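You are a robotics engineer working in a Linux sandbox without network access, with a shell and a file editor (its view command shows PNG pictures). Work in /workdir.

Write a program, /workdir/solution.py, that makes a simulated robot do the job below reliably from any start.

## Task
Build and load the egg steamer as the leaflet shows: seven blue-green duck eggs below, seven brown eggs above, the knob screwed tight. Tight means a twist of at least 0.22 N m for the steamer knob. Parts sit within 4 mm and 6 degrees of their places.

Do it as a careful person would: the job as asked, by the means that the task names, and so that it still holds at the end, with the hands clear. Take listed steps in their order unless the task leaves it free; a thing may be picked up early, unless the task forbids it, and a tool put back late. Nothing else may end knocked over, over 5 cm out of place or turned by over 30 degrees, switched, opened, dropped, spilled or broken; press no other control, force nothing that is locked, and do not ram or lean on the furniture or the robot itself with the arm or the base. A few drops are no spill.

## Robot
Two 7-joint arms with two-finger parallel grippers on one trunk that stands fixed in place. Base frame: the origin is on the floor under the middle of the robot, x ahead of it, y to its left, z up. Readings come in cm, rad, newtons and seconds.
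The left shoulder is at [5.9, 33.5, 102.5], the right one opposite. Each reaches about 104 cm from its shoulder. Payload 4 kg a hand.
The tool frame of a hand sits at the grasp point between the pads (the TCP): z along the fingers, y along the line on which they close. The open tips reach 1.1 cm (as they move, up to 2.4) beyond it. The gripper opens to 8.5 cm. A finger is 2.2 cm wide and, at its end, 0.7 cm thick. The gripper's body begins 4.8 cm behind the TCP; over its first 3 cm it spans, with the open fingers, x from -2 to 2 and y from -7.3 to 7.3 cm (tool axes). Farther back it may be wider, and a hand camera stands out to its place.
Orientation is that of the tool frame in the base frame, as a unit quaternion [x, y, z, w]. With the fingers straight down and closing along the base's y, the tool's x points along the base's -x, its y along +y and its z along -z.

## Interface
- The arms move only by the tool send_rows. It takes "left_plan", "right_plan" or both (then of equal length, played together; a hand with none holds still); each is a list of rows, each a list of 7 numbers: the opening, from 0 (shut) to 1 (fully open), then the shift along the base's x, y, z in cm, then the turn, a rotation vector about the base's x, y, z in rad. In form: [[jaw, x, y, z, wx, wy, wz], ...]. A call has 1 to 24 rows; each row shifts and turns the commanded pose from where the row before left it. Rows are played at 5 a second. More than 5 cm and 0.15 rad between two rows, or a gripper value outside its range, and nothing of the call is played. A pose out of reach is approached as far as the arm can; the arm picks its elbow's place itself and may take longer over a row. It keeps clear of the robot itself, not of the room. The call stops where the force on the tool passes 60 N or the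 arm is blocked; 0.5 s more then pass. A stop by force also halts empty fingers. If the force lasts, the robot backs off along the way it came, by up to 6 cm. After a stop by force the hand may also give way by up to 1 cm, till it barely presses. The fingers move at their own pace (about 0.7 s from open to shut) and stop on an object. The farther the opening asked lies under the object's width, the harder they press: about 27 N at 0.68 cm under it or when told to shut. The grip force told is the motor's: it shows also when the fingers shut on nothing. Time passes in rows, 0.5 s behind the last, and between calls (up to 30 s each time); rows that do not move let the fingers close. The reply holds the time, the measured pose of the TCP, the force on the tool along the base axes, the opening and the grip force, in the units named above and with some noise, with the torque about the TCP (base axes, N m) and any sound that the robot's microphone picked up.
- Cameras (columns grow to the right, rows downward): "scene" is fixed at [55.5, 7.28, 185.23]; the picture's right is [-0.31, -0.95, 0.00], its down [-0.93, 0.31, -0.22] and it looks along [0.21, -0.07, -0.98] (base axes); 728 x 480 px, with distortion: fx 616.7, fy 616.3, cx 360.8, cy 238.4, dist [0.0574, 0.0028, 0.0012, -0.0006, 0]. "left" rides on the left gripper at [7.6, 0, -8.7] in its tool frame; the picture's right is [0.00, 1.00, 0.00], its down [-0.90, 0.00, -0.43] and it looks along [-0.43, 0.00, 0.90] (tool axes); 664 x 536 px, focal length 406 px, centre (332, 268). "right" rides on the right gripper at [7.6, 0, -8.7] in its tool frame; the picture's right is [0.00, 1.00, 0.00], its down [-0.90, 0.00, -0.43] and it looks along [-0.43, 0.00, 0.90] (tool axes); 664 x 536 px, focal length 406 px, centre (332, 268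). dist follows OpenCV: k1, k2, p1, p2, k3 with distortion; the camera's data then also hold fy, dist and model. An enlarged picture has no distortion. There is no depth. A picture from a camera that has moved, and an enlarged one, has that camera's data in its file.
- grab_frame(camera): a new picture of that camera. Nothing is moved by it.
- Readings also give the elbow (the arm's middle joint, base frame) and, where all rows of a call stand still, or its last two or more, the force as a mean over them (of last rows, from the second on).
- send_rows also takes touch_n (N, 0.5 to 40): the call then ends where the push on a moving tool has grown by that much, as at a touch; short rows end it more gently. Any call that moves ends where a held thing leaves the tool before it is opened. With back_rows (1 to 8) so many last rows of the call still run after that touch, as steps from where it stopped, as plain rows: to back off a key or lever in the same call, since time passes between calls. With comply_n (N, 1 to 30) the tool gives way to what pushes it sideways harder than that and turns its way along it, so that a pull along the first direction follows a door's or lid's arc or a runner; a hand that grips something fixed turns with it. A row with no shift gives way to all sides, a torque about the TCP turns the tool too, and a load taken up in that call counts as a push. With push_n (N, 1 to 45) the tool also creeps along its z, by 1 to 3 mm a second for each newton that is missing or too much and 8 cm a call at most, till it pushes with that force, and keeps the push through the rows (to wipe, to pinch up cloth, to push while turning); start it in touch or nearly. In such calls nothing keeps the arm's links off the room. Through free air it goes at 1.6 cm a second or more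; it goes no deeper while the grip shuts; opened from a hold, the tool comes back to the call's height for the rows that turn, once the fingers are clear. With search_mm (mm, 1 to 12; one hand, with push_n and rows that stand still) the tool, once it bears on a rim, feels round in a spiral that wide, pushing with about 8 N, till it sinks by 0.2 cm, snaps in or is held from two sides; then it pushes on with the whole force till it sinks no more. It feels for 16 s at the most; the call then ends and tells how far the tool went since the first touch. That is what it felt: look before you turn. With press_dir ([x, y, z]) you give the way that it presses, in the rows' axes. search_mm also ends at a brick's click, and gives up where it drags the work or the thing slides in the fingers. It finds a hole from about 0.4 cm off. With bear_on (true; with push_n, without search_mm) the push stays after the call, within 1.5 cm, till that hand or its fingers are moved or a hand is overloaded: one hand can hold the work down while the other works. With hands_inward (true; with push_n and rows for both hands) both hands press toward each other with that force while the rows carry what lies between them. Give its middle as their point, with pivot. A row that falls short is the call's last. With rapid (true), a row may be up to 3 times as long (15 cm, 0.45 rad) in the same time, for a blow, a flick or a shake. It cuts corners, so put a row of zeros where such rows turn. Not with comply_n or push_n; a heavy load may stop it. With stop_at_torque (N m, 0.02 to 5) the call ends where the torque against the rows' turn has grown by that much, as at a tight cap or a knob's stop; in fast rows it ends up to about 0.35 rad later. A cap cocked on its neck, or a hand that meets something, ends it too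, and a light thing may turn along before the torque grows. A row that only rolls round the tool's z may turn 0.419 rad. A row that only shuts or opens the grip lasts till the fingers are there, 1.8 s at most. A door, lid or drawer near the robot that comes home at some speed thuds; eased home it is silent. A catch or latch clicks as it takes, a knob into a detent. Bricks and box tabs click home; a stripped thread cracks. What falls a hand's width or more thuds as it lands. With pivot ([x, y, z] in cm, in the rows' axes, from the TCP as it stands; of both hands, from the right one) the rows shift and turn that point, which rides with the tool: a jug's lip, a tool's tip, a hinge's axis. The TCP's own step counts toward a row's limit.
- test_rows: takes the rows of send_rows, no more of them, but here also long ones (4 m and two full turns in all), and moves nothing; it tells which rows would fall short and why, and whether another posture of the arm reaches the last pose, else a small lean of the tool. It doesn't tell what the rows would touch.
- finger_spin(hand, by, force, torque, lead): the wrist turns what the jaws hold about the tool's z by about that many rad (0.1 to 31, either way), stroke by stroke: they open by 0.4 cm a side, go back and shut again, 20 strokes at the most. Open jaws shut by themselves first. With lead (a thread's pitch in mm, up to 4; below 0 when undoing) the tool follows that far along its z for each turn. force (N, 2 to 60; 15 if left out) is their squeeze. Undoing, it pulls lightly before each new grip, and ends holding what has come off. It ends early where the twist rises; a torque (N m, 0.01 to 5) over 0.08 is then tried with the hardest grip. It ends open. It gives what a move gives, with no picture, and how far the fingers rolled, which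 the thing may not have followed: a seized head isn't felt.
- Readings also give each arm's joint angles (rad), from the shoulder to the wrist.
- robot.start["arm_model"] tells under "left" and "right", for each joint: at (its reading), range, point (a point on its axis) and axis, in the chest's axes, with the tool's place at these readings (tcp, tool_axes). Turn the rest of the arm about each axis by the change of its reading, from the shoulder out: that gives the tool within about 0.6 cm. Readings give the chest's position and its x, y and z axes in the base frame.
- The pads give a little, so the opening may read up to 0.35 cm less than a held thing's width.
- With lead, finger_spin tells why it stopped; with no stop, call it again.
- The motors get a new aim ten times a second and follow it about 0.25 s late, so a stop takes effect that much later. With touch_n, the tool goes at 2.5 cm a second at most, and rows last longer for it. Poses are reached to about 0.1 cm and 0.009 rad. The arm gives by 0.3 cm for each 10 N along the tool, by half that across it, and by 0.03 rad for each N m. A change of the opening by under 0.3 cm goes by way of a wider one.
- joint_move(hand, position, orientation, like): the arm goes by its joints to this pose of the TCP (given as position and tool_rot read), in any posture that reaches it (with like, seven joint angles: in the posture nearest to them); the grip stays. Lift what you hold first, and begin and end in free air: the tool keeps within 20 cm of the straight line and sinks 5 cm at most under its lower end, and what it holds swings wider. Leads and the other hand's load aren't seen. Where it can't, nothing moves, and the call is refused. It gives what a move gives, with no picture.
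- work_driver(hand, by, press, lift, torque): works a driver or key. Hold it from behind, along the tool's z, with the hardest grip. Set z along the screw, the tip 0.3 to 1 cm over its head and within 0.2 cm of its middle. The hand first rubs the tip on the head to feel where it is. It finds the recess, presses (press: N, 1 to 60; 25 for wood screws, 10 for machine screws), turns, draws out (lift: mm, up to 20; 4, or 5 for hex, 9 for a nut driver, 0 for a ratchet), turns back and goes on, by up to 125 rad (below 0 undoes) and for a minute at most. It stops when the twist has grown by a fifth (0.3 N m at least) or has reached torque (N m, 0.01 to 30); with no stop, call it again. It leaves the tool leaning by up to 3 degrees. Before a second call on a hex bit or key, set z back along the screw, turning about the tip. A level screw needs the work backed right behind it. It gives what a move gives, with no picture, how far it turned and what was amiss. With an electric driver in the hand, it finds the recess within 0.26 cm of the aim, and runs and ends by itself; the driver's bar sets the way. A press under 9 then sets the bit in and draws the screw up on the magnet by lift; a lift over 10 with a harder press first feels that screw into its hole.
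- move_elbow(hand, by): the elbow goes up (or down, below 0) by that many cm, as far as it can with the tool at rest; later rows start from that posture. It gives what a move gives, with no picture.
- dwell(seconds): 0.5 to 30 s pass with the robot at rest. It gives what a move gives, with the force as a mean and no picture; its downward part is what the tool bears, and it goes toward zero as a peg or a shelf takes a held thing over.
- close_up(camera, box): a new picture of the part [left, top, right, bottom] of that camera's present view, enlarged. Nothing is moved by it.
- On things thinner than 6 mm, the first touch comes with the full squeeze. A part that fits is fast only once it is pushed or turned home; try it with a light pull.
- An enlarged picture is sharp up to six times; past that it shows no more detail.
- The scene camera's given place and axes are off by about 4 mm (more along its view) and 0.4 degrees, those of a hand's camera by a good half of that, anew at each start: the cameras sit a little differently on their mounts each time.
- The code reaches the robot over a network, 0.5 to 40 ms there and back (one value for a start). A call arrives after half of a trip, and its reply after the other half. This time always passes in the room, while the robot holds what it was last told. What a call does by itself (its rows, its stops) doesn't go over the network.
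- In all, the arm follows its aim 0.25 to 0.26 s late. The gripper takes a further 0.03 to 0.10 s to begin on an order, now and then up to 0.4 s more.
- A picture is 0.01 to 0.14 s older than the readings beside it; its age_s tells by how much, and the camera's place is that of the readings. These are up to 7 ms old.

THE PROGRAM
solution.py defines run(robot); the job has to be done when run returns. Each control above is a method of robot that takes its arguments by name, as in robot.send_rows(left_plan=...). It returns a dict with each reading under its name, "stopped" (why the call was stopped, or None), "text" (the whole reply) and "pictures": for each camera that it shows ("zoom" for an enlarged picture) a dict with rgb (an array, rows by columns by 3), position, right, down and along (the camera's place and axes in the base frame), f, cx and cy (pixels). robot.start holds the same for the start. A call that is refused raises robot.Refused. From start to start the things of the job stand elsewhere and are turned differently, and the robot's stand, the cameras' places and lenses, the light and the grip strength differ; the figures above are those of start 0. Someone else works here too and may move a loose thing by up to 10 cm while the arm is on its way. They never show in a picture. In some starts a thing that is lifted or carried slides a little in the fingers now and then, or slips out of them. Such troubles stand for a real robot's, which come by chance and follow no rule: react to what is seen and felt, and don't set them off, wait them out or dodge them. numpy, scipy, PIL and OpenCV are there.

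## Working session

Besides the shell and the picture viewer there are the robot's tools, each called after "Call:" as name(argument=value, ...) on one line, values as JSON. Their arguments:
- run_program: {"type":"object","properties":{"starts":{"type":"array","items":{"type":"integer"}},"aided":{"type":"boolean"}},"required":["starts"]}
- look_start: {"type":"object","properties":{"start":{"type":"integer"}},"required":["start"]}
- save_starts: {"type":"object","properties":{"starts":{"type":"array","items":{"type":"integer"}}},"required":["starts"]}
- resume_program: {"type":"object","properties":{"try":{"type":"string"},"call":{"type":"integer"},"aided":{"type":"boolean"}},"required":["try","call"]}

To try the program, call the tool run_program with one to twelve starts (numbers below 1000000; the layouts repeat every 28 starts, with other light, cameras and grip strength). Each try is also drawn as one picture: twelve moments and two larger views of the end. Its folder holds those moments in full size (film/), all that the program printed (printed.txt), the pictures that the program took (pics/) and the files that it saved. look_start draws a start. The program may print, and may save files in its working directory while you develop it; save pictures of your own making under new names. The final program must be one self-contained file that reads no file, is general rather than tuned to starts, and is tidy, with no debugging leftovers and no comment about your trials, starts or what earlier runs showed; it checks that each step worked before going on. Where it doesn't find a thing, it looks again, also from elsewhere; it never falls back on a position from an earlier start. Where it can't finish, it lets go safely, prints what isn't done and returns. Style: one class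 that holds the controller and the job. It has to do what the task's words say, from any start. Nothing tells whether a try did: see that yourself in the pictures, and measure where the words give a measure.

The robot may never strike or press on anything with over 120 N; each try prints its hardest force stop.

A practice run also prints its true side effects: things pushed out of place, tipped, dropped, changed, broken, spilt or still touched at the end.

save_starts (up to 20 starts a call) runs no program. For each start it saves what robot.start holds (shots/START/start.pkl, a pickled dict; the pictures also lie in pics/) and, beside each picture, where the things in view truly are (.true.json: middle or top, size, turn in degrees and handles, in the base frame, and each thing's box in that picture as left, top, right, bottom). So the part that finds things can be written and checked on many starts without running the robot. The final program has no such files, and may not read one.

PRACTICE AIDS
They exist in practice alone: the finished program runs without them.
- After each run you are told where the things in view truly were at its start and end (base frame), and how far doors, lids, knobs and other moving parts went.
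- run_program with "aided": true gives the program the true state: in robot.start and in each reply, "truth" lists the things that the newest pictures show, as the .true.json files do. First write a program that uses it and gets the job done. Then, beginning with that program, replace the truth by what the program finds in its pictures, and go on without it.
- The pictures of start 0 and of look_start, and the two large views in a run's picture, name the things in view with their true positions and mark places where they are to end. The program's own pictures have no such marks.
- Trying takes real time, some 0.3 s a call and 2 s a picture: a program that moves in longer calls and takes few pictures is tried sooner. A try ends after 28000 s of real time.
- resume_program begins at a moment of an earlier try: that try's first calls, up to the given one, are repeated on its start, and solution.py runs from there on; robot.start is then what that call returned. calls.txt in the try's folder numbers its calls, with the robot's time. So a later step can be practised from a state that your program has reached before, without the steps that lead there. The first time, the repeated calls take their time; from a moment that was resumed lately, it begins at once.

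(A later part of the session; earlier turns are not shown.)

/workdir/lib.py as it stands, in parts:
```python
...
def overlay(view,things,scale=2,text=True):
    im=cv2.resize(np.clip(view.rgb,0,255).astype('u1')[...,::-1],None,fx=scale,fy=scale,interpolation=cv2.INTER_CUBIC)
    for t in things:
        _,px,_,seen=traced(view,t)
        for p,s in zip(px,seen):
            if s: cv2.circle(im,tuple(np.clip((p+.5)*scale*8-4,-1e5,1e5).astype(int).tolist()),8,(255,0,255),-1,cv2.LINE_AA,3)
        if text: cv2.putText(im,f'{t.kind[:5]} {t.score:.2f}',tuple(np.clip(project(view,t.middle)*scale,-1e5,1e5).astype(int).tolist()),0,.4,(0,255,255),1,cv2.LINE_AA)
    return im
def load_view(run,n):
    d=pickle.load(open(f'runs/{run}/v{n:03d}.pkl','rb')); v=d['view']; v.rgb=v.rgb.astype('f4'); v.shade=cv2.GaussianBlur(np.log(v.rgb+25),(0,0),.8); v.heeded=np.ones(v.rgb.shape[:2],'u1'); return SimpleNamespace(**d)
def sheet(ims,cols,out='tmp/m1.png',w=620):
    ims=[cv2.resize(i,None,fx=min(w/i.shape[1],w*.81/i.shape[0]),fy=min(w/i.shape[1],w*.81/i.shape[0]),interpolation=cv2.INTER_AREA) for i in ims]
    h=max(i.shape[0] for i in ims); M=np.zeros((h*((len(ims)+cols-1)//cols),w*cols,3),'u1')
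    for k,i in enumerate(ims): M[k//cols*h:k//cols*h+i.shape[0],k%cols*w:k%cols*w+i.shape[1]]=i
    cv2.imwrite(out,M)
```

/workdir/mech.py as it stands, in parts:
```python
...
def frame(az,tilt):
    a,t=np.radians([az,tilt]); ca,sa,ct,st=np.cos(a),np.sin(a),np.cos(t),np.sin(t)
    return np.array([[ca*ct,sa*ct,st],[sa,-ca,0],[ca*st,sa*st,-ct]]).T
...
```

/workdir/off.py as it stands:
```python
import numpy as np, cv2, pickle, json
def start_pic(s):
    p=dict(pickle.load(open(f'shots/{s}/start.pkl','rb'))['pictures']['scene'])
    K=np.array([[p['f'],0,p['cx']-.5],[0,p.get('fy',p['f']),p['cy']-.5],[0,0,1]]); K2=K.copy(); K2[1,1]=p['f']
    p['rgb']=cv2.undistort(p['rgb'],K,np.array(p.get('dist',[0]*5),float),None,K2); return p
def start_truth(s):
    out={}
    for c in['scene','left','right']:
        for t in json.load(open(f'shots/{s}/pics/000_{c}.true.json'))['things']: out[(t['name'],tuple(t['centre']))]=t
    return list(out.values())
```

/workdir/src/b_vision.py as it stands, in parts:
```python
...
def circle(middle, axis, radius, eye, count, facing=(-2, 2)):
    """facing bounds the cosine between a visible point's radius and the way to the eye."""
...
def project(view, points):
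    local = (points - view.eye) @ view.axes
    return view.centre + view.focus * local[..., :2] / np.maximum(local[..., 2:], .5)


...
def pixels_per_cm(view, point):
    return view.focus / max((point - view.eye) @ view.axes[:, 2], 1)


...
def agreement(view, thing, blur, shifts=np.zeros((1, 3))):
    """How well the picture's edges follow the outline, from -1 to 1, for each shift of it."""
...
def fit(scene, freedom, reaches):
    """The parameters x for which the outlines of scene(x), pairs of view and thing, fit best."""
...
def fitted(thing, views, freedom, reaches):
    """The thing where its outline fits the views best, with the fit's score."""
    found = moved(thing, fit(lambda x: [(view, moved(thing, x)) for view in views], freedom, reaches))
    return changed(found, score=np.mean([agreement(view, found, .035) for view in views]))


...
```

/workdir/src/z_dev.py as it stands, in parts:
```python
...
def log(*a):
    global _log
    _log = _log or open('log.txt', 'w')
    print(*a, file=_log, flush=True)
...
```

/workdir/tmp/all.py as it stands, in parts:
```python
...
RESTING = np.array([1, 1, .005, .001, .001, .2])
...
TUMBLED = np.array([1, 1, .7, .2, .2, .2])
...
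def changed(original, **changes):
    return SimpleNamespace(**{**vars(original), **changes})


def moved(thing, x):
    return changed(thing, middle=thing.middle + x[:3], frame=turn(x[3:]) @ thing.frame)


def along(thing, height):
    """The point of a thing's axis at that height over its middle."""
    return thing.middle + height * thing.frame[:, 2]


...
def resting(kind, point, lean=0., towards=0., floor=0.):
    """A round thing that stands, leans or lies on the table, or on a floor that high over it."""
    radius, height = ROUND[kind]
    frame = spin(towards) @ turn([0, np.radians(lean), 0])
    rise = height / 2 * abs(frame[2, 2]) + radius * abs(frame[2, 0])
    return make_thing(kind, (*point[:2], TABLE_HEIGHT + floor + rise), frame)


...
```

Call:
run_program(starts=[112,113,114,115,116,117,118,119,120,121,123,125], aided=true)

```text
start 112: the program ran to its end; ended at 239 s after 97 calls; force stops 0; side effects: none; picture: runs/026_start112/film.png
truly, at the start (base frame, cm): steamer foot middle [85.1, 2.9, 83.1], turned -99.0 degrees; short spacer middle [64.8, 8.6, 75.9], turned -87.0 degrees; duck egg middle [63.1, 38.2, 77.8], turned 7.0 degrees; duck egg middle [62.9, 32.0, 77.8], turned -11.0 degrees; duck egg middle [62.7, 25.8, 77.8], turned 7.0 degrees; duck egg middle [62.5, 19.6, 77.8], turned 22.0 degrees; duck egg middle [68.6, 34.9, 77.9], turned 5.0 degrees; duck egg middle [68.4, 28.7, 77.8], turned 178.0 degrees; duck egg middle [68.2, 22.5, 77.9], turned -8.0 degrees; egg plate middle [87.5, 29.3, 75.0], turned 8.0 degrees; long spacer middle [70.0, -10.2, 76.7], turned 82.0 degrees; hen egg middle [63.0, -20.5, 77.4], turned 86.0 degrees; hen egg middle [62.5, -26.7, 77.5], turned -47.0 degrees; hen egg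 middle [62.1, -32.9, 77.5], turned 39.0 degrees; hen egg middle [61.7, -39.1, 77.4], turned -151.0 degrees; hen egg middle [68.3, -24.0, 77.5], turned 16.0 degrees
truly, at the end (base frame, cm): steamer foot middle [85.1, 2.9, 83.1], turned -99.0 degrees; short spacer middle [64.8, 8.6, 75.9], turned -87.0 degrees; duck egg middle [63.1, 38.2, 77.8], turned 7.0 degrees; duck egg middle [62.9, 32.0, 77.8], turned -11.0 degrees; duck egg middle [62.7, 25.8, 77.8], turned 7.0 degrees; duck egg middle [62.5, 19.6, 77.8], turned 22.0 degrees; duck egg middle [68.6, 34.9, 77.9], turned 5.0 degrees; duck egg middle [68.4, 28.7, 77.8], turned 178.0 degrees; duck egg middle [68.2, 22.5, 77.9], turned -8.0 degrees; egg plate middle [87.5, 29.3, 75.0], turned 8.0 degrees; long spacer middle [70.0, -10.2, 76.7], turned 82.0 degrees; hen egg middle [63.0, -20.5, 77.4], turned 86.0 degrees; hen egg middle [62.5, -26.7, 77.5], turned -47.0 degrees; hen egg middle [62.1, -32.9, 77.5], turned 39.0 degrees; hen egg middle [61.7, -39.1, 77.4], turned -151.0 degrees; hen egg middle [68.3, -24.0, 77.5], turned 16.0 degrees
stopped for development

start 113: the program ran to its end; ended at 227 s after 96 calls; force stops 0; side effects: none; picture: runs/026_start113/film.png
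truly, at the start (base frame, cm): steamer foot middle [75.8, 3.0, 83.1], turned -89.0 degrees; short spacer middle [71.8, 19.9, 75.1], turned 1.0 degrees; duck egg middle [58.1, 38.6, 77.8], turned 9.0 degrees; duck egg middle [58.1, 32.4, 77.8], turned -9.0 degrees; duck egg middle [58.2, 26.2, 77.8], turned 9.0 degrees; duck egg middle [58.3, 20.0, 77.8], turned 24.0 degrees; duck egg middle [63.7, 35.6, 77.9], turned 7.0 degrees; duck egg middle [63.8, 29.4, 77.8], turned -180.0 degrees; duck egg middle [63.8, 23.2, 77.9], turned -6.0 degrees; egg plate middle [81.1, 41.5, 75.0], turned 110.0 degrees; long spacer middle [54.7, 8.2, 76.7], turned 16.0 degrees; hen egg middle [55.8, -12.5, 77.4], turned 90.0 degrees; hen egg middle [55.8, -18.7, 77.5], turned -43.0 degrees; hen egg middle [55.9, -24.9, 77.5], turned 43.0 degrees; hen egg middle [55.9, -31.1, 77.4], turned -146.0 degrees; hen egg middle [61.4, -15.5, 77.5], turned 20.0 degrees
truly, at the end (base frame, cm): steamer foot middle [75.8, 3.0, 83.1], turned -89.0 degrees; short spacer middle [71.8, 19.9, 75.1], turned 1.0 degrees; duck egg middle [58.1, 38.6, 77.8], turned 9.0 degrees; duck egg middle [58.1, 32.4, 77.8], turned -9.0 degrees; duck egg middle [58.2, 26.2, 77.8], turned 9.0 degrees; duck egg middle [58.3, 20.0, 77.8], turned 24.0 degrees; duck egg middle [63.7, 35.6, 77.9], turned 7.0 degrees; duck egg middle [63.8, 29.4, 77.8], turned -180.0 degrees; duck egg middle [63.8, 23.2, 77.9], turned -6.0 degrees; egg plate middle [81.1, 41.5, 75.0], turned 110.0 degrees; long spacer middle [54.7, 8.2, 76.7], turned 16.0 degrees; hen egg middle [55.8, -12.5, 77.4], turned 90.0 degrees; hen egg middle [55.8, -18.7, 77.5], turned -43.0 degrees; hen egg middle [55.9, -24.9, 77.5], turned 43.0 degrees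; hen egg middle [55.9, -31.1, 77.4], turned -146.0 degrees; hen egg middle [61.4, -15.5, 77.5], turned 20.0 degrees
stopped for development

start 114: the program ran to its end; ended at 227 s after 96 calls; force stops 0; side effects: none; picture: runs/026_start114/film.png
truly, at the start (base frame, cm): steamer foot middle [82.8, 5.4, 83.1], turned -84.0 degrees; short spacer middle [57.5, 29.0, 75.1], turned -120.0 degrees; duck egg middle [63.1, 40.8, 77.8], turned 9.0 degrees; duck egg middle [63.1, 34.6, 77.8], turned -9.0 degrees; duck egg middle [63.1, 28.4, 77.8], turned 9.0 degrees; duck egg middle [63.1, 22.2, 77.8], turned 24.0 degrees; duck egg middle [68.7, 37.7, 77.9], turned 6.0 degrees; duck egg middle [68.7, 31.5, 77.8], turned 180.0 degrees; duck egg middle [68.7, 25.3, 77.9], turned -6.0 degrees; egg plate middle [84.7, 32.2, 75.0], turned -98.0 degrees; long spacer middle [68.0, 13.5, 76.7], turned -178.0 degrees; hen egg middle [64.5, -14.4, 77.4], turned 101.0 degrees; hen egg middle [65.8, -20.5, 77.5], turned -31.0 degrees; hen egg middle [67.0, -26.6, 77.5], turned 55.0 degrees; hen egg middle [68.3, -32.6, 77.4], turned -135.0 degrees; hen egg middle [70.6, -16.3, 77.5], turned 31.0 degrees
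truly, at the end (base frame, cm): steamer foot middle [82.8, 5.4, 83.1], turned -84.0 degrees; short spacer middle [57.5, 29.0, 75.1], turned -120.0 degrees; duck egg middle [63.1, 40.8, 77.8], turned 9.0 degrees; duck egg middle [63.1, 34.6, 77.8], turned -9.0 degrees; duck egg middle [63.1, 28.4, 77.8], turned 9.0 degrees; duck egg middle [63.1, 22.2, 77.8], turned 24.0 degrees; duck egg middle [68.7, 37.7, 77.9], turned 6.0 degrees; duck egg middle [68.7, 31.5, 77.8], turned 180.0 degrees; duck egg middle [68.7, 25.3, 77.9], turned -6.0 degrees; egg plate middle [84.7, 32.2, 75.0], turned -98.0 degrees; long spacer middle [68.0, 13.5, 76.7], turned -178.0 degrees; hen egg middle [64.5, -14.4, 77.4], turned 101.0 degrees; hen egg middle [65.8, -20.5, 77.5], turned -31.0 degrees; hen egg middle [67.0, -26.6, 77.5], turned 55.0 degrees; hen egg middle [68.3, -32.6, 77.4], turned -135.0 degrees; hen egg middle [70.6, -16.3, 77.5], turned 31.0 degrees
stopped for development

start 115: the program ran to its end; ended at 345 s after 155 calls; force stops 0; side effects: none; picture: runs/026_start115/film.png
truly, at the start (base frame, cm): steamer foot middle [82.6, 1.5, 83.1], turned -180.0 degrees; short spacer middle [55.0, -11.0, 75.1], turned 19.0 degrees; duck egg middle [58.5, 37.1, 77.8], turned 17.0 degrees; duck egg middle [59.4, 30.9, 77.8], turned -1.0 degrees; duck egg middle [60.3, 24.8, 77.8], turned 17.0 degrees; duck egg middle [61.1, 18.7, 77.8], turned 32.0 degrees; duck egg middle [64.5, 34.8, 77.9], turned 15.0 degrees; duck egg middle [65.4, 28.7, 77.8], turned -172.0 degrees; duck egg middle [66.2, 22.5, 77.9], turned 2.0 degrees; egg plate middle [82.9, 29.7, 75.0], turned -175.0 degrees; long spacer middle [59.0, -5.0, 77.5], turned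 178.0 degrees; hen egg middle [56.1, -17.4, 77.4], turned 90.0 degrees; hen egg middle [56.2, -23.6, 77.5], turned -42.0 degrees; hen egg middle [56.3, -29.8, 77.5], turned 44.0 degrees; hen egg middle [56.4, -36.0, 77.4], turned -146.0 degrees; hen egg middle [61.8, -20.4, 77.5], turned 20.0 degrees
truly, at the end (base frame, cm): steamer foot middle [82.6, 1.5, 83.1], turned -180.0 degrees; short spacer middle [55.0, -11.0, 75.1], turned 19.0 degrees; duck egg middle [58.5, 37.1, 77.8], turned 17.0 degrees; duck egg middle [59.4, 30.9, 77.8], turned -1.0 degrees; duck egg middle [60.3, 24.8, 77.8], turned 17.0 degrees; duck egg middle [61.1, 18.7, 77.8], turned 32.0 degrees; duck egg middle [64.5, 34.8, 77.9], turned 15.0 degrees; duck egg middle [65.4, 28.7, 77.8], turned -172.0 degrees; duck egg middle [66.2, 22.5, 77.9], turned 2.0 degrees; egg plate middle [82.9, 29.7, 75.0], turned -175.0 degrees; long spacer middle [59.0, -5.0, 77.5], turned 178.0 degrees; hen egg middle [56.1, -17.4, 77.4], turned 90.0 degrees; hen egg middle [56.2, -23.6, 77.5], turned -42.0 degrees; hen egg middle [56.3, -29.8, 77.5], turned 44.0 degrees; hen egg middle [56.4, -36.0, 77.4], turned -146.0 degrees; hen egg middle [61.8, -20.4, 77.5], turned 20.0 degrees
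stopped for development

start 116: the program ran to its end; ended at 254 s after 100 calls; force stops 0; side effects: none; picture: runs/026_start116/film.png
truly, at the start (base frame, cm): steamer foot middle [76.3, 8.9, 83.1], turned -94.0 degrees; short spacer middle [61.0, 6.1, 75.9], turned -43.0 degrees; duck egg middle [57.7, 45.9, 77.8], turned 9.0 degrees; duck egg middle [57.7, 39.7, 77.8], turned -9.0 degrees; duck egg middle [57.7, 33.5, 77.8], turned 9.0 degrees; duck egg middle [57.7, 27.3, 77.8], turned 24.0 degrees; duck egg middle [63.3, 42.8, 77.9], turned 6.0 degrees; duck egg middle [63.3, 36.6, 77.8], turned 180.0 degrees; duck egg middle [63.3, 30.4, 77.9], turned -6.0 degrees; egg plate middle [82.7, 33.7, 75.0], turned -72.0 degrees; long spacer middle [53.1, 15.9, 74.9], turned -88.0 degrees; hen egg middle [60.5, -7.9, 77.4], turned 88.0 degrees; hen egg middle [60.3, -14.1, 77.5], turned -45.0 degrees; hen egg middle [60.1, -20.3, 77.5], turned 41.0 degrees; hen egg middle [59.9, -26.5, 77.4], turned -148.0 degrees; hen egg middle [66.0, -11.2, 77.5], turned 18.0 degrees
truly, at the end (base frame, cm): steamer foot middle [76.3, 8.9, 83.1], turned -94.0 degrees; short spacer middle [61.0, 6.1, 75.9], turned -43.0 degrees; duck egg middle [57.7, 45.9, 77.8], turned 9.0 degrees; duck egg middle [57.7, 39.7, 77.8], turned -9.0 degrees; duck egg middle [57.7, 33.5, 77.8], turned 9.0 degrees; duck egg middle [57.7, 27.3, 77.8], turned 24.0 degrees; duck egg middle [63.3, 42.8, 77.9], turned 6.0 degrees; duck egg middle [63.3, 36.6, 77.8], turned 180.0 degrees; duck egg middle [63.3, 30.4, 77.9], turned -6.0 degrees; egg plate middle [82.7, 33.7, 75.0], turned -72.0 degrees; long spacer middle [53.1, 15.9, 74.9], turned -88.0 degrees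; hen egg middle [60.5, -7.9, 77.4], turned 88.0 degrees; hen egg middle [60.3, -14.1, 77.5], turned -45.0 degrees; hen egg middle [60.1, -20.3, 77.5], turned 41.0 degrees; hen egg middle [59.9, -26.5, 77.4], turned -148.0 degrees; hen egg middle [66.0, -11.2, 77.5], turned 18.0 degrees
stopped for development

start 117: the program ran to its end; ended at 225 s after 93 calls; force stops 0; side effects: none; picture: runs/026_start117/film.png
truly, at the start (base frame, cm): steamer foot middle [80.5, 6.0, 83.1], turned 89.0 degrees; short spacer middle [66.8, 1.0, 75.1], turned -50.0 degrees; duck egg middle [59.8, 44.7, 77.8], turned 3.0 degrees; duck egg middle [59.2, 38.5, 77.8], turned -14.0 degrees; duck egg middle [58.6, 32.3, 77.8], turned 4.0 degrees; duck egg middle [58.1, 26.2, 77.8], turned 19.0 degrees; duck egg middle [65.1, 41.1, 77.9], turned 1.0 degrees; duck egg middle [64.5, 34.9, 77.8], turned 175.0 degrees; duck egg middle [63.9, 28.7, 77.9], turned -12.0 degrees; egg plate middle [82.9, 36.3, 75.0], turned 96.0 degrees; long spacer middle [60.9, 9.8, 77.5], turned -31.0 degrees; hen egg middle [61.6, -12.1, 77.4], turned 85.0 degrees; hen egg middle [61.2, -18.3, 77.5], turned -47.0 degrees; hen egg middle [60.7, -24.5, 77.5], turned 39.0 degrees; hen egg middle [60.3, -30.7, 77.4], turned -151.0 degrees; hen egg middle [67.0, -15.6, 77.5], turned 15.0 degrees
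truly, at the end (base frame, cm): steamer foot middle [80.5, 6.0, 83.1], turned 89.0 degrees; short spacer middle [66.8, 1.0, 75.1], turned -50.0 degrees; duck egg middle [59.8, 44.7, 77.8], turned 3.0 degrees; duck egg middle [59.2, 38.5, 77.8], turned -14.0 degrees; duck egg middle [58.6, 32.3, 77.8], turned 4.0 degrees; duck egg middle [58.1, 26.2, 77.8], turned 19.0 degrees; duck egg middle [65.1, 41.1, 77.9], turned 1.0 degrees; duck egg middle [64.5, 34.9, 77.8], turned 175.0 degrees; duck egg middle [63.9, 28.7, 77.9], turned -12.0 degrees; egg plate middle [82.9, 36.3, 75.0], turned 96.0 degrees; long spacer middle [60.9, 9.8, 77.5], turned -31.0 degrees; hen egg middle [61.6, -12.1, 77.4], turned 85.0 degrees; hen egg middle [61.2, -18.3, 77.5], turned -47.0 degrees; hen egg middle [60.7, -24.5, 77.5], turned 39.0 degrees; hen egg middle [60.3, -30.7, 77.4], turned -151.0 degrees; hen egg middle [67.0, -15.6, 77.5], turned 15.0 degrees
stopped for development

start 118: the program ran to its end; ended at 235 s after 102 calls; force stops 0; side effects: none; picture: runs/026_start118/film.png
truly, at the start (base frame, cm): steamer foot middle [80.0, 5.0, 83.1], turned -90.0 degrees; short spacer middle [63.0, -4.4, 75.9], turned 81.0 degrees; duck egg middle [60.9, 40.1, 77.8], turned 9.0 degrees; duck egg middle [60.9, 33.9, 77.8], turned -9.0 degrees; duck egg middle [60.9, 27.7, 77.8], turned 9.0 degrees; duck egg middle [60.9, 21.5, 77.8], turned 24.0 degrees; duck egg middle [66.5, 37.0, 77.9], turned 7.0 degrees; duck egg middle [66.5, 30.8, 77.8], turned -180.0 degrees; duck egg middle [66.5, 24.6, 77.9], turned -6.0 degrees; egg plate middle [85.8, 35.6, 75.0], turned 27.0 degrees; long spacer middle [67.0, 3.9, 76.7], turned 110.0 degrees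; hen egg middle [63.3, -16.3, 77.4], turned 88.0 degrees; hen egg middle [63.1, -22.5, 77.5], turned -44.0 degrees; hen egg middle [63.0, -28.7, 77.5], turned 42.0 degrees; hen egg middle [62.8, -34.9, 77.4], turned -148.0 degrees; hen egg middle [68.8, -19.5, 77.5], turned 18.0 degrees
truly, at the end (base frame, cm): steamer foot middle [80.0, 5.0, 83.1], turned -90.0 degrees; short spacer middle [63.0, -4.4, 75.9], turned 81.0 degrees; duck egg middle [60.9, 40.1, 77.8], turned 9.0 degrees; duck egg middle [60.9, 33.9, 77.8], turned -9.0 degrees; duck egg middle [60.9, 27.7, 77.8], turned 9.0 degrees; duck egg middle [60.9, 21.5, 77.8], turned 24.0 degrees; duck egg middle [66.5, 37.0, 77.9], turned 7.0 degrees; duck egg middle [66.5, 30.8, 77.8], turned -180.0 degrees; duck egg middle [66.5, 24.6, 77.9], turned -6.0 degrees; egg plate middle [85.8, 35.6, 75.0], turned 27.0 degrees; long spacer middle [67.0, 3.9, 76.7], turned 110.0 degrees; hen egg middle [63.3, -16.3, 77.4], turned 88.0 degrees; hen egg middle [63.1, -22.5, 77.5], turned -44.0 degrees; hen egg middle [63.0, -28.7, 77.5], turned 42.0 degrees; hen egg middle [62.8, -34.9, 77.4], turned -148.0 degrees; hen egg middle [68.8, -19.5, 77.5], turned 18.0 degrees
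stopped for development

start 119: the program ran to its end; ended at 230 s after 97 calls; force stops 0; side effects: none; picture: runs/026_start119/film.png
truly, at the start (base frame, cm): steamer foot middle [75.0, -3.9, 83.1], turned -88.0 degrees; short spacer middle [60.6, 7.2, 75.1], turned 148.0 degrees; duck egg middle [57.4, 32.1, 77.8], turned 7.0 degrees; duck egg middle [57.2, 25.9, 77.8], turned -11.0 degrees; duck egg middle [57.0, 19.7, 77.8], turned 7.0 degrees; duck egg middle [56.8, 13.5, 77.8], turned 22.0 degrees; duck egg middle [62.9, 28.8, 77.9], turned 4.0 degrees; duck egg middle [62.7, 22.6, 77.8], turned 178.0 degrees; duck egg middle [62.5, 16.4, 77.9], turned -8.0 degrees; egg plate middle [82.5, 24.9, 75.0], turned 23.0 degrees; long spacer middle [59.8, 2.4, 77.5], turned -24.0 degrees; hen egg middle [64.0, -25.5, 77.4], turned 90.0 degrees; hen egg middle [64.0, -31.7, 77.5], turned -43.0 degrees; hen egg middle [64.0, -37.9, 77.5], turned 43.0 degrees; hen egg middle [64.0, -44.1, 77.4], turned -147.0 degrees; hen egg middle [69.6, -28.6, 77.5], turned 20.0 degrees
truly, at the end (base frame, cm): steamer foot middle [75.0, -3.9, 83.1], turned -88.0 degrees; short spacer middle [60.6, 7.2, 75.1], turned 148.0 degrees; duck egg middle [57.4, 32.1, 77.8], turned 7.0 degrees; duck egg middle [57.2, 25.9, 77.8], turned -11.0 degrees; duck egg middle [57.0, 19.7, 77.8], turned 7.0 degrees; duck egg middle [56.8, 13.5, 77.8], turned 22.0 degrees; duck egg middle [62.9, 28.8, 77.9], turned 4.0 degrees; duck egg middle [62.7, 22.6, 77.8], turned 178.0 degrees; duck egg middle [62.5, 16.4, 77.9], turned -8.0 degrees; egg plate middle [82.5, 24.9, 75.0], turned 23.0 degrees; long spacer middle [59.8, 2.4, 77.5], turned -24.0 degrees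; hen egg middle [64.0, -25.5, 77.4], turned 90.0 degrees; hen egg middle [64.0, -31.7, 77.5], turned -43.0 degrees; hen egg middle [64.0, -37.9, 77.5], turned 43.0 degrees; hen egg middle [64.0, -44.1, 77.4], turned -147.0 degrees; hen egg middle [69.6, -28.6, 77.5], turned 20.0 degrees
stopped for development

start 120: the program ran to its end; ended at 240 s after 98 calls; force stops 0; side effects: none; picture: runs/026_start120/film.png
truly, at the start (base frame, cm): steamer foot middle [80.9, -5.8, 83.1], turned -85.0 degrees; short spacer middle [59.0, -6.6, 75.9], turned 32.0 degrees; duck egg middle [58.1, 25.8, 77.8], turned 9.0 degrees; duck egg middle [58.1, 19.6, 77.8], turned -9.0 degrees; duck egg middle [58.1, 13.4, 77.8], turned 9.0 degrees; duck egg middle [58.1, 7.2, 77.8], turned 24.0 degrees; duck egg middle [63.7, 22.7, 77.9], turned 6.0 degrees; duck egg middle [63.7, 16.5, 77.8], turned 180.0 degrees; duck egg middle [63.7, 10.3, 77.9], turned -6.0 degrees; egg plate middle [79.6, 21.7, 75.0], turned 7.0 degrees; long spacer middle [64.1, 33.1, 76.7], turned -16.0 degrees; hen egg middle [58.0, -30.7, 77.4], turned 92.0 degrees; hen egg middle [58.2, -36.9, 77.5], turned -41.0 degrees; hen egg middle [58.4, -43.1, 77.5], turned 45.0 degrees; hen egg middle [58.7, -49.3, 77.4], turned -144.0 degrees; hen egg middle [63.7, -33.6, 77.5], turned 22.0 degrees
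truly, at the end (base frame, cm): steamer foot middle [80.9, -5.8, 83.1], turned -85.0 degrees; short spacer middle [59.0, -6.6, 75.9], turned 32.0 degrees; duck egg middle [58.1, 25.8, 77.8], turned 9.0 degrees; duck egg middle [58.1, 19.6, 77.8], turned -9.0 degrees; duck egg middle [58.1, 13.4, 77.8], turned 9.0 degrees; duck egg middle [58.1, 7.2, 77.8], turned 24.0 degrees; duck egg middle [63.7, 22.7, 77.9], turned 6.0 degrees; duck egg middle [63.7, 16.5, 77.8], turned 180.0 degrees; duck egg middle [63.7, 10.3, 77.9], turned -6.0 degrees; egg plate middle [79.6, 21.7, 75.0], turned 7.0 degrees; long spacer middle [64.1, 33.1, 76.7], turned -16.0 degrees; hen egg middle [58.0, -30.7, 77.4], turned 92.0 degrees; hen egg middle [58.2, -36.9, 77.5], turned -41.0 degrees; hen egg middle [58.7, -49.3, 77.4], turned -144.0 degrees; hen egg middle [63.7, -33.6, 77.5], turned 22.0 degrees; hen egg middle [64.2, -46.0, 77.5], turned -17.0 degrees
stopped for development

start 121: the program ran to its end; ended at 232 s after 100 calls; force stops 0; side effects: none; picture: runs/026_start121/film.png
truly, at the start (base frame, cm): steamer foot middle [84.4, -5.5, 83.1], turned -82.0 degrees; short spacer middle [69.2, -9.5, 75.9], turned -132.0 degrees; duck egg middle [63.1, 30.8, 77.8], turned 9.0 degrees; duck egg middle [63.1, 24.6, 77.8], turned -9.0 degrees; duck egg middle [63.1, 18.4, 77.8], turned 9.0 degrees; duck egg middle [63.1, 12.2, 77.8], turned 24.0 degrees; duck egg middle [68.7, 27.7, 77.9], turned 6.0 degrees; duck egg middle [68.7, 21.5, 77.8], turned 180.0 degrees; duck egg middle [68.7, 15.3, 77.9], turned -6.0 degrees; egg plate middle [84.6, 24.3, 75.0], turned 85.0 degrees; long spacer middle [59.9, -12.9, 76.7], turned -147.0 degrees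; hen egg middle [64.2, -22.9, 77.4], turned 91.0 degrees; hen egg middle [64.4, -29.1, 77.5], turned -42.0 degrees; hen egg middle [64.5, -35.3, 77.5], turned 44.0 degrees; hen egg middle [64.6, -41.5, 77.4], turned -145.0 degrees; hen egg middle [69.9, -25.9, 77.5], turned 21.0 degrees
truly, at the end (base frame, cm): steamer foot middle [84.4, -5.5, 83.1], turned -82.0 degrees; short spacer middle [69.2, -9.5, 75.9], turned -132.0 degrees; duck egg middle [63.1, 30.8, 77.8], turned 9.0 degrees; duck egg middle [63.1, 24.6, 77.8], turned -9.0 degrees; duck egg middle [63.1, 18.4, 77.8], turned 9.0 degrees; duck egg middle [63.1, 12.2, 77.8], turned 24.0 degrees; duck egg middle [68.7, 27.7, 77.9], turned 6.0 degrees; duck egg middle [68.7, 21.5, 77.8], turned 180.0 degrees; duck egg middle [68.7, 15.3, 77.9], turned -6.0 degrees; egg plate middle [84.6, 24.3, 75.0], turned 85.0 degrees; long spacer middle [59.9, -12.9, 76.7], turned -147.0 degrees; hen egg middle [64.2, -22.9, 77.4], turned 91.0 degrees; hen egg middle [64.4, -29.1, 77.5], turned -42.0 degrees; hen egg middle [64.5, -35.3, 77.5], turned 44.0 degrees; hen egg middle [64.6, -41.5, 77.4], turned -145.0 degrees; hen egg middle [69.9, -25.9, 77.5], turned 21.0 degrees
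stopped for development

start 123: the program ran to its end; ended at 236 s after 93 calls; force stops 0; side effects: none; picture: runs/026_start123/film.png
truly, at the start (base frame, cm): steamer foot middle [76.7, 0.6, 83.1], turned -177.0 degrees; short spacer middle [62.5, 6.8, 74.9], turned -89.0 degrees; duck egg middle [61.8, 39.8, 77.8], turned 8.0 degrees; duck egg middle [61.7, 33.6, 77.8], turned -10.0 degrees; duck egg middle [61.6, 27.4, 77.8], turned 8.0 degrees; duck egg middle [61.5, 21.2, 77.8], turned 23.0 degrees; duck egg middle [67.3, 36.6, 77.9], turned 6.0 degrees; duck egg middle [67.2, 30.4, 77.8], turned 179.0 degrees; duck egg middle [67.1, 24.2, 77.9], turned -7.0 degrees; egg plate middle [87.2, 28.7, 75.0], turned 6.0 degrees; long spacer middle [63.1, -4.8, 76.7], turned 17.0 degrees; hen egg middle [56.7, -19.8, 77.4], turned 94.0 degrees; hen egg middle [57.2, -26.0, 77.5], turned -38.0 degrees; hen egg middle [57.7, -32.2, 77.5], turned 48.0 degrees; hen egg middle [58.2, -38.3, 77.4], turned -142.0 degrees; hen egg middle [62.5, -22.4, 77.5], turned 24.0 degrees
truly, at the end (base frame, cm): steamer foot middle [76.7, 0.6, 83.1], turned -177.0 degrees; short spacer middle [62.5, 6.8, 74.9], turned -89.0 degrees; duck egg middle [61.8, 39.8, 77.8], turned 8.0 degrees; duck egg middle [61.7, 33.6, 77.8], turned -10.0 degrees; duck egg middle [61.6, 27.4, 77.8], turned 8.0 degrees; duck egg middle [61.5, 21.2, 77.8], turned 23.0 degrees; duck egg middle [67.3, 36.6, 77.9], turned 6.0 degrees; duck egg middle [67.2, 30.4, 77.8], turned 179.0 degrees; duck egg middle [67.1, 24.2, 77.9], turned -7.0 degrees; egg plate middle [87.2, 28.7, 75.0], turned 6.0 degrees; long spacer middle [63.1, -4.8, 76.7], turned 17.0 degrees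; hen egg middle [56.7, -19.8, 77.4], turned 94.0 degrees; hen egg middle [57.2, -26.0, 77.5], turned -38.0 degrees; hen egg middle [57.7, -32.2, 77.5], turned 48.0 degrees; hen egg middle [58.2, -38.3, 77.4], turned -142.0 degrees; hen egg middle [62.5, -22.4, 77.5], turned 24.0 degrees
stopped for development

start 125: the program ran to its end; ended at 232 s after 97 calls; force stops 0; side effects: none; picture: runs/026_start125/film.png
truly, at the start (base frame, cm): steamer foot middle [78.1, 0.9, 83.1], turned -97.0 degrees; short spacer middle [54.3, 8.8, 75.1], turned 59.0 degrees; duck egg middle [57.0, 35.6, 77.8], turned 14.0 degrees; duck egg middle [57.6, 29.4, 77.8], turned -4.0 degrees; duck egg middle [58.2, 23.2, 77.8], turned 14.0 degrees; duck egg middle [58.7, 17.1, 77.8], turned 29.0 degrees; duck egg middle [62.9, 33.0, 77.9], turned 12.0 degrees; duck egg middle [63.4, 26.8, 77.8], turned -175.0 degrees; duck egg middle [64.0, 20.7, 77.9], turned -1.0 degrees; egg plate middle [79.1, 26.6, 75.0], turned -90.0 degrees; long spacer middle [63.9, -6.2, 76.7], turned 143.0 degrees; hen egg middle [58.5, -16.6, 77.4], turned 91.0 degrees; hen egg middle [58.6, -22.8, 77.5], turned -41.0 degrees; hen egg middle [58.8, -29.0, 77.5], turned 45.0 degrees; hen egg middle [59.0, -35.2, 77.4], turned -145.0 degrees; hen egg middle [64.1, -19.6, 77.5], turned 21.0 degrees
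truly, at the end (base frame, cm): steamer foot middle [78.1, 0.9, 83.1], turned -97.0 degrees; short spacer middle [54.3, 8.8, 75.1], turned 59.0 degrees; duck egg middle [57.0, 35.6, 77.8], turned 14.0 degrees; duck egg middle [57.6, 29.4, 77.8], turned -4.0 degrees; duck egg middle [58.2, 23.2, 77.8], turned 14.0 degrees; duck egg middle [58.7, 17.1, 77.8], turned 29.0 degrees; duck egg middle [62.9, 33.0, 77.9], turned 12.0 degrees; duck egg middle [63.4, 26.8, 77.8], turned -175.0 degrees; duck egg middle [64.0, 20.7, 77.9], turned -1.0 degrees; egg plate middle [79.1, 26.6, 75.0], turned -90.0 degrees; long spacer middle [63.9, -6.2, 76.7], turned 143.0 degrees; hen egg middle [58.5, -16.6, 77.4], turned 91.0 degrees; hen egg middle [58.6, -22.8, 77.5], turned -41.0 degrees; hen egg middle [58.8, -29.0, 77.5], turned 45.0 degrees; hen egg middle [59.0, -35.2, 77.4], turned -145.0 degrees; hen egg middle [64.1, -19.6, 77.5], turned 21.0 degrees
stopped for development
```

```bash
cd /workdir && cat > sv <<'EOF'
#!/bin/bash
# sv run : survey results per start
for d in /workdir/runs/$1_*; do echo -n "${d##*start}: "; grep "    read\|NO WAY\|TROUBLE" $d/log.txt | sed "s/array(//; s/[][()',]//g; s/ spacer//; s/  */ /g" | awk '/read/{ if (NF<6) printf "none(%s %s) | ",$2,$3; else printf "%s %.1f %.1f %.1f L%s %s | ",$5,$6,$7,$8,$9,$10; next} {printf "%s | ",substr($0,1,40)}'; echo -n "eggs "; tac $d/log.txt | sed '/^survey/q' | grep -c " egg"; done
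EOF
chmod +x sv; ./sv 026; ./sv 025 | cut -c1-400
```

```text
112: knob 68.4 -4.3 75.9 L2.8 0.8 | sleeve 59.4 10.2 76.2 L0.0 0.94 | long 70.0 -10.2 76.8 L0.0 0.79 | short 64.8 8.7 75.9 L0.0 0.77 | eggs 27
113: long 54.8 8.2 76.6 L0.5 0.81 | knob 72.5 -16.3 75.0 L3.2 0.81 | sleeve 54.0 5.3 75.1 L90.0 0.87 | short 71.8 19.9 75.1 L0.0 0.75 | eggs 27
114: knob 64.2 5.7 75.9 L3.3 0.76 | sleeve 57.9 -16.4 76.2 L0.0 0.91 | long 68.0 13.5 76.8 L0.0 0.77 | short 57.5 29.0 75.1 L0.0 0.82 | eggs 27
115: sleeve 68.9 1.1 76.2 L0.0 0.91 | long 59.0 -5.1 77.5 L0.0 0.79 | knob 52.9 -5.9 75.0 L8.8 0.76 | none(101.5 -1.75) | none(100.75 0.75) | none(99.25 7.5) | none(99.75 3.25) | none(98. 12.75) | none(97.5 15.25) | short 55.0 -11.1 75.1 L0.0 0.79 | eggs 27
116:  NO WAY right 38. -43. 98. 0. -0. -0. | knob 53.9 20.6 75.0 L6.8 0.71 | long 53.0 15.8 74.9 L90.0 0.67 | short 60.9 6.0 75.8 L1.2 0.85 | sleeve 52.6 7.5 76.2 L0.0 0.95 | eggs 27
117: knob 65.7 9.3 75.0 L3.3 0.65 | sleeve 57.1 17.1 76.1 L0.3 0.95 | long 60.9 9.8 77.5 L0.4 0.73 | short 66.7 1.1 75.1 L0.0 0.84 | eggs 27
118:  NO WAY right 38. -43. 98. 0. -0. -0. | knob 58.3 6.1 75.1 L3.6 0.75 | sleeve 74.8 -13.5 76.2 L0.0 0.94 | short 63.0 -4.3 75.9 L0.0 0.79 | long 66.9 3.9 76.8 L0.0 0.73 | eggs 27
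119: knob 53.5 -5.2 75.1 L3.5 0.79 | long 59.8 2.4 77.5 L0.5 0.79 | short 60.6 7.2 75.1 L0.0 0.83 | sleeve 63.5 -19.5 76.2 L0.0 0.92 | eggs 27
120: knob 56.1 -22.2 75.2 L33.6 0.62 | short 59.0 -6.7 75.8 L1.7 0.82 | long 64.2 33.1 76.7 L0.5 0.72 | sleeve 76.8 -28.9 76.2 L0.0 0.88 | eggs 27
121:  NO WAY right 38. -43. 98. 0. -0. -0. | knob 58.6 -7.9 75.2 L0.0 0.78 | sleeve 57.2 14.7 76.2 L0.0 0.92 | short 69.3 -9.4 75.8 L0.5 0.82 | long 59.9 -12.9 76.8 L0.0 0.79 | eggs 27
123: knob 53.2 -4.3 75.1 L3.2 0.78 | long 63.1 -4.8 76.7 L0.3 0.8 | short 62.5 6.8 74.9 L90.0 0.58 | sleeve 52.7 1.4 76.2 L0.5 0.84 | eggs 27
125: short 54.3 8.8 74.9 L1.0 0.85 | knob 54.7 -3.8 75.1 L3.1 0.82 | long 63.9 -6.2 76.6 L0.0 0.7 |  NO WAY right 43.53 -17.09 84.04 -25.14  | sleeve 52.5 -21.0 76.2 L0.0 0.93 | eggs 27
64: knob 56.0 -22.1 75.4 L34.6 0.8 | short 58.9 -6.6 75.9 L0.0 0.88 | long 64.1 33.1 76.8 L0.0 0.76 | sleeve 76.8 -28.9 76.2 L0.0 0.9 | eggs 27
66: sleeve 76.2 13.8 76.2 L0.0 0.92 |  NO WAY right 44.29 -13.02 83.89 -20.55  | knob 53.6 -16.2 75.0 L7.7 0.78 | long 54.5 9.9 76.7 L0.1 0.8 | short 65.3 4.0 75.1 L0.0 0.83 | TROUBLE RuntimeError: not found: duck eg | sleeve 76.2 13.8 76.2 L0.0 0.94 | knob 53.6 -16.2 74.9 L8.5 0.73 | long 54.5 9.9 76.7 L0.2 0.84 | short 65.3 3.9 75.1 L0.0 0.81 | TROUBLE RuntimeError: not found: duck eg | knob 53.
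68:  NO WAY right 38. -43. 98. 0. -0. -0. | knob 57.0 5.0 76.0 L0.0 0.74 | long 51.3 11.5 76.7 L0.4 0.77 | sleeve 59.1 -9.9 76.2 L0.6 0.93 | short 54.5 -8.8 75.0 L0.7 0.87 | eggs 27
```

```bash
cd /workdir && cat > tmp/t_k.py <<'EOF'
from lib import *
import re
def knob_views(run):
    L=open(f'runs/{run}/log.txt').read().split('\n'); vs=[]
    for l in L:
        if l.startswith('  view'): vs.append(int(l.split()[1]))
        if l.startswith('    read') and "'knob'" in l:
            p=[float(x) for x in re.search(r"array\(\[(.*?)\]",l).group(1).split(',')]
            return [load_view(run,n).view for n in vs[-2:]],np.array(p)
if __name__=='__main__':
  ims=[]
  for run in ('026_start115','026_start116','026_start112','026_start120'):
    vs,p=knob_views(run)
    k=resting('knob',p,floor=.8*(p[2]>75.6))
    lv=fitted(k,vs,RESTING,[.3,.2,.1]); fr=fitted(lv,vs,TUMBLED,[.3,.2,.15,.1])
    print(run,lv.middle,lv.score,fr.middle,fr.frame[:,2],fr.score)
    for v in vs:
        im=overlay(v,[lv],2,False); c=(project(v,lv.middle)*2).astype(int); r=int(2*2.8*pixels_per_cm(v,lv.middle))
        im=np.pad(im,((r,r),(r,r),(0,0)))[c[1]:c[1]+2*r,c[0]:c[0]+2*r]
        ims.append((255*(im/255.)**.55).astype('u1'))
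  sheet(ims,4,w=480)
EOF
./py tmp/t_k.py
```

```text
026_start115 [52.86 -5.88 75.15] 0.6888151041649957 [52.83 -5.87 75.13] [0.05 0.04 1.  ] 0.7392090474204451
026_start116 [53.9  20.6  75.15] 0.6617067170298758 [53.87 20.6  75.09] [ 0.05 -0.02  1.  ] 0.7128842402388226
026_start112 [68.37 -4.29 75.95] 0.6894498065174296 [68.39 -4.26 75.88] [ 0.03 -0.04  1.  ] 0.7538926702026664
026_start120 [ 56.09 -22.22  75.15] 0.4522957854905374 [ 56.09 -22.09  75.33] [-0.15 -0.13  0.98] 0.5453608091519215
```

View /workdir/tmp/m1.png

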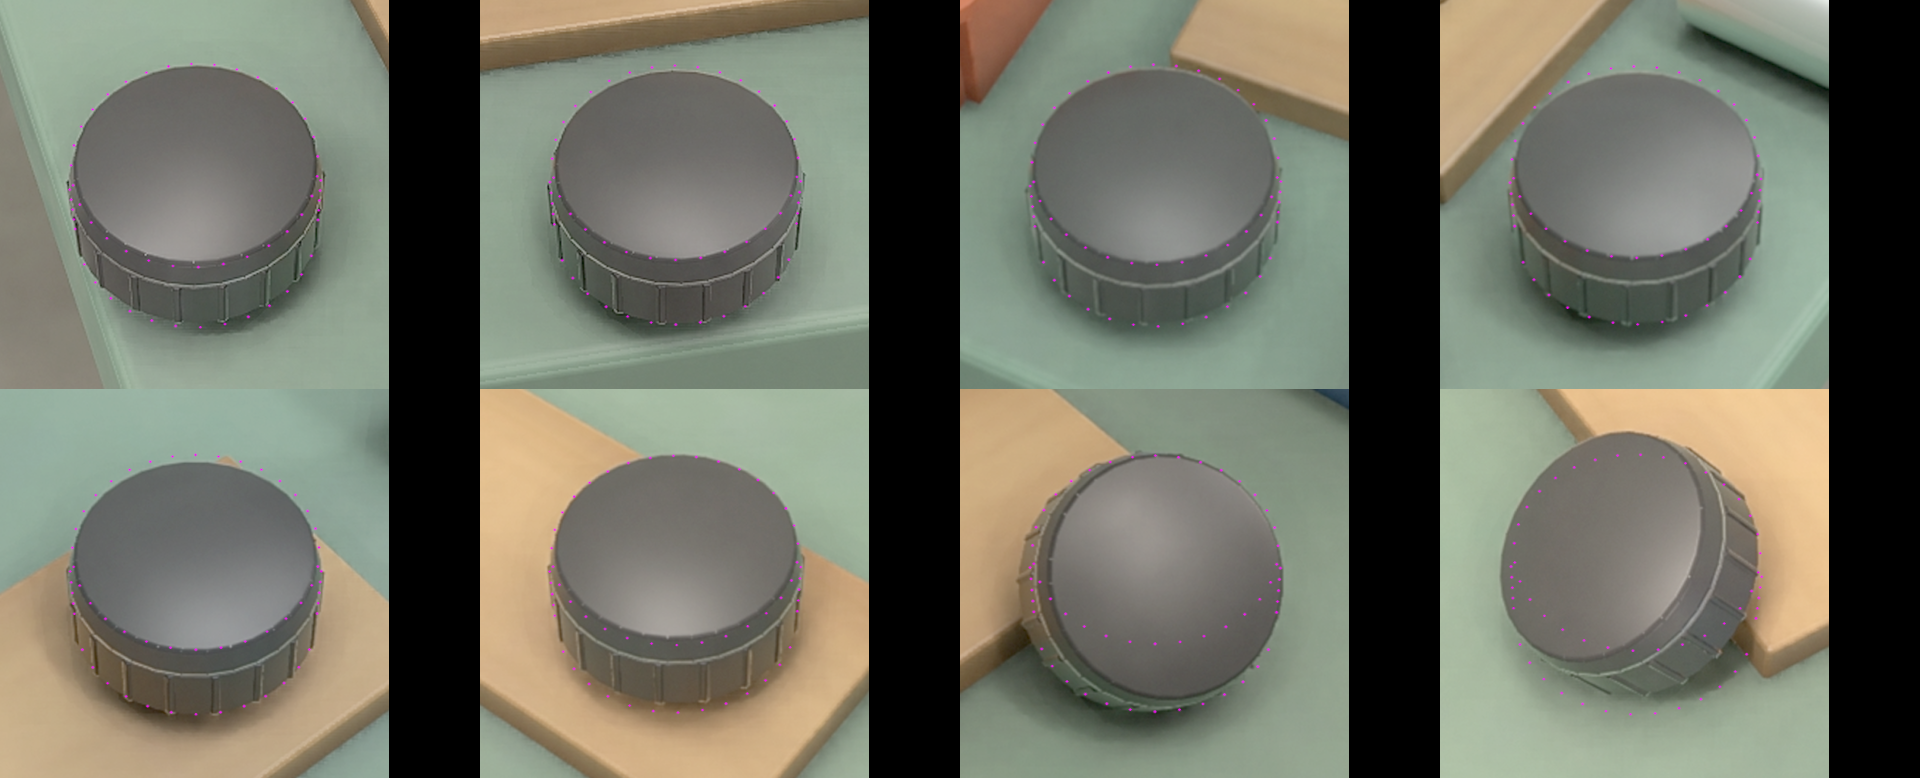

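```bash
cd /workdir && cat > tmp/t_k2.py <<'EOF'
from lib import *
import lib,sys
sys.path.insert(0,'tmp')
from t_k import knob_views
P=dict(tr=1.72,tz=.87,lr=1.77,lz=-.65,sr=1.77,sz=.45)
_o=lib.outline
def outl(thing,eye):
    if thing.kind!='knob': return _o(thing,eye)
    q=thing.q if hasattr(thing,'q') else P; axis=thing.frame[:,2]
    across=np.linalg.norm(np.cross(eye-thing.middle,axis))
    return np.vstack([circle(along(thing,q['tz']),axis,q['tr'],eye,32),circle(along(thing,q['lz']),axis,q['lr'],eye,32,(q['lr']/across+.15,2)),circle(along(thing,q['sz']),axis,q['sr'],eye,32,(q['lr']/across+.15,2))])
lib.outline=outl
keys=list(P)
for run in sorted(glob.glob('runs/026_*'))+['runs/025_start68']:
    run=run[5:]
    if run.endswith('120'): continue
    vs,p=knob_views(run)
    k=resting('knob',p,floor=.8*(p[2]>75.6))
    def sc(x):
        q={a:P[a]+b for a,b in zip(keys,x[6:])}
        return [(v,changed(moved(k,x[:6]),q=q)) for v in vs]
    x=fit(sc,np.r_[RESTING,.2,.3,.02,.3,.02,.3],[.25,.2,.15,.1,.07,.05])
    print(run,np.array([P[a]+b for a,b in zip(keys,x[6:])]),np.array([agreement(v,t,.035)[0] for v,t in sc(x)]),np.degrees(np.arccos([-v.axes[2,2] for v in vs])).round())
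EOF
./py tmp/t_k2.py; grep -h "hold knob" runs/022_*/log.txt
```

```text
026_start112 [ 1.66  0.87  1.77 -0.6   1.77  0.47] [0.88 0.73] [39. 39.]
026_start113 [ 1.67  0.8   1.77 -0.63  1.77  0.38] [0.86 0.79] [39. 39.]
026_start114 [ 1.66  0.81  1.77 -0.61  1.77  0.41] [0.84 0.88] [39. 39.]
026_start115 [ 1.67  0.88  1.77 -0.57  1.77  0.44] [0.73 0.82] [39. 39.]
026_start116 [ 1.66  0.84  1.77 -0.56  1.77  0.48] [0.82 0.84] [39. 40.]
026_start117 [ 1.67  0.8   1.77 -0.64  1.77  0.4 ] [0.49 0.86] [39. 39.]
026_start118 [ 1.66  0.8   1.77 -0.62  1.77  0.41] [0.85 0.81] [40. 39.]
026_start119 [ 1.67  0.82  1.77 -0.64  1.77  0.39] [0.81 0.78] [40. 39.]
026_start121 [ 1.66  0.83  1.77 -0.61  1.77  0.41] [0.82 0.87] [39. 39.]
026_start123 [ 1.67  0.77  1.77 -0.66  1.77  0.37] [0.85 0.83] [40. 40.]
026_start125 [ 1.73  0.78  1.77 -0.62  1.77  0.3 ] [0.84 0.79] [39. 39.]
025_start68 [ 1.66  0.84  1.77 -0.6   1.77  0.43] [0.84 0.82] [40. 39.]
    hold knob [-0.61  0.    1.49] score 0.91 -> d [ 0.13  0.02 -0.19] turn [0.   0.28 0.  ]
    hold knob [-0.48  0.    1.47] score 0.71 -> d [ 0.07 -0.08  0.12] turn [ 0.19 -0.25  0.19]
    hold knob [-0.6   0.    1.43] score 0.82 -> d [ 0.03 -0.1  -0.14] turn [-0.04 -0.06 -0.04]
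    hold knob [-0.49  0.    1.45] score 0.88 -> d [ 0.04  0.03 -0.26] turn [0.12 0.22 0.12]
    hold knob [-0.6   0.    1.47] score 0.94 -> d [ 0.12 -0.03 -0.22] turn [0.05 0.07 0.05]
    hold knob [-0.48  0.    1.57] score 0.90 -> d [ 0.1  -0.01 -0.18] turn [0.07 0.24 0.07]
    hold knob [-0.47  0.    1.5 ] score 0.87 -> d [ 0.09  0.01 -0.13] turn [-0.08  0.   -0.08]
    hold knob [-0.59  0.    1.5 ] score 0.90 -> d [ 0.07 -0.01 -0.14] turn [0.01 0.05 0.01]
```

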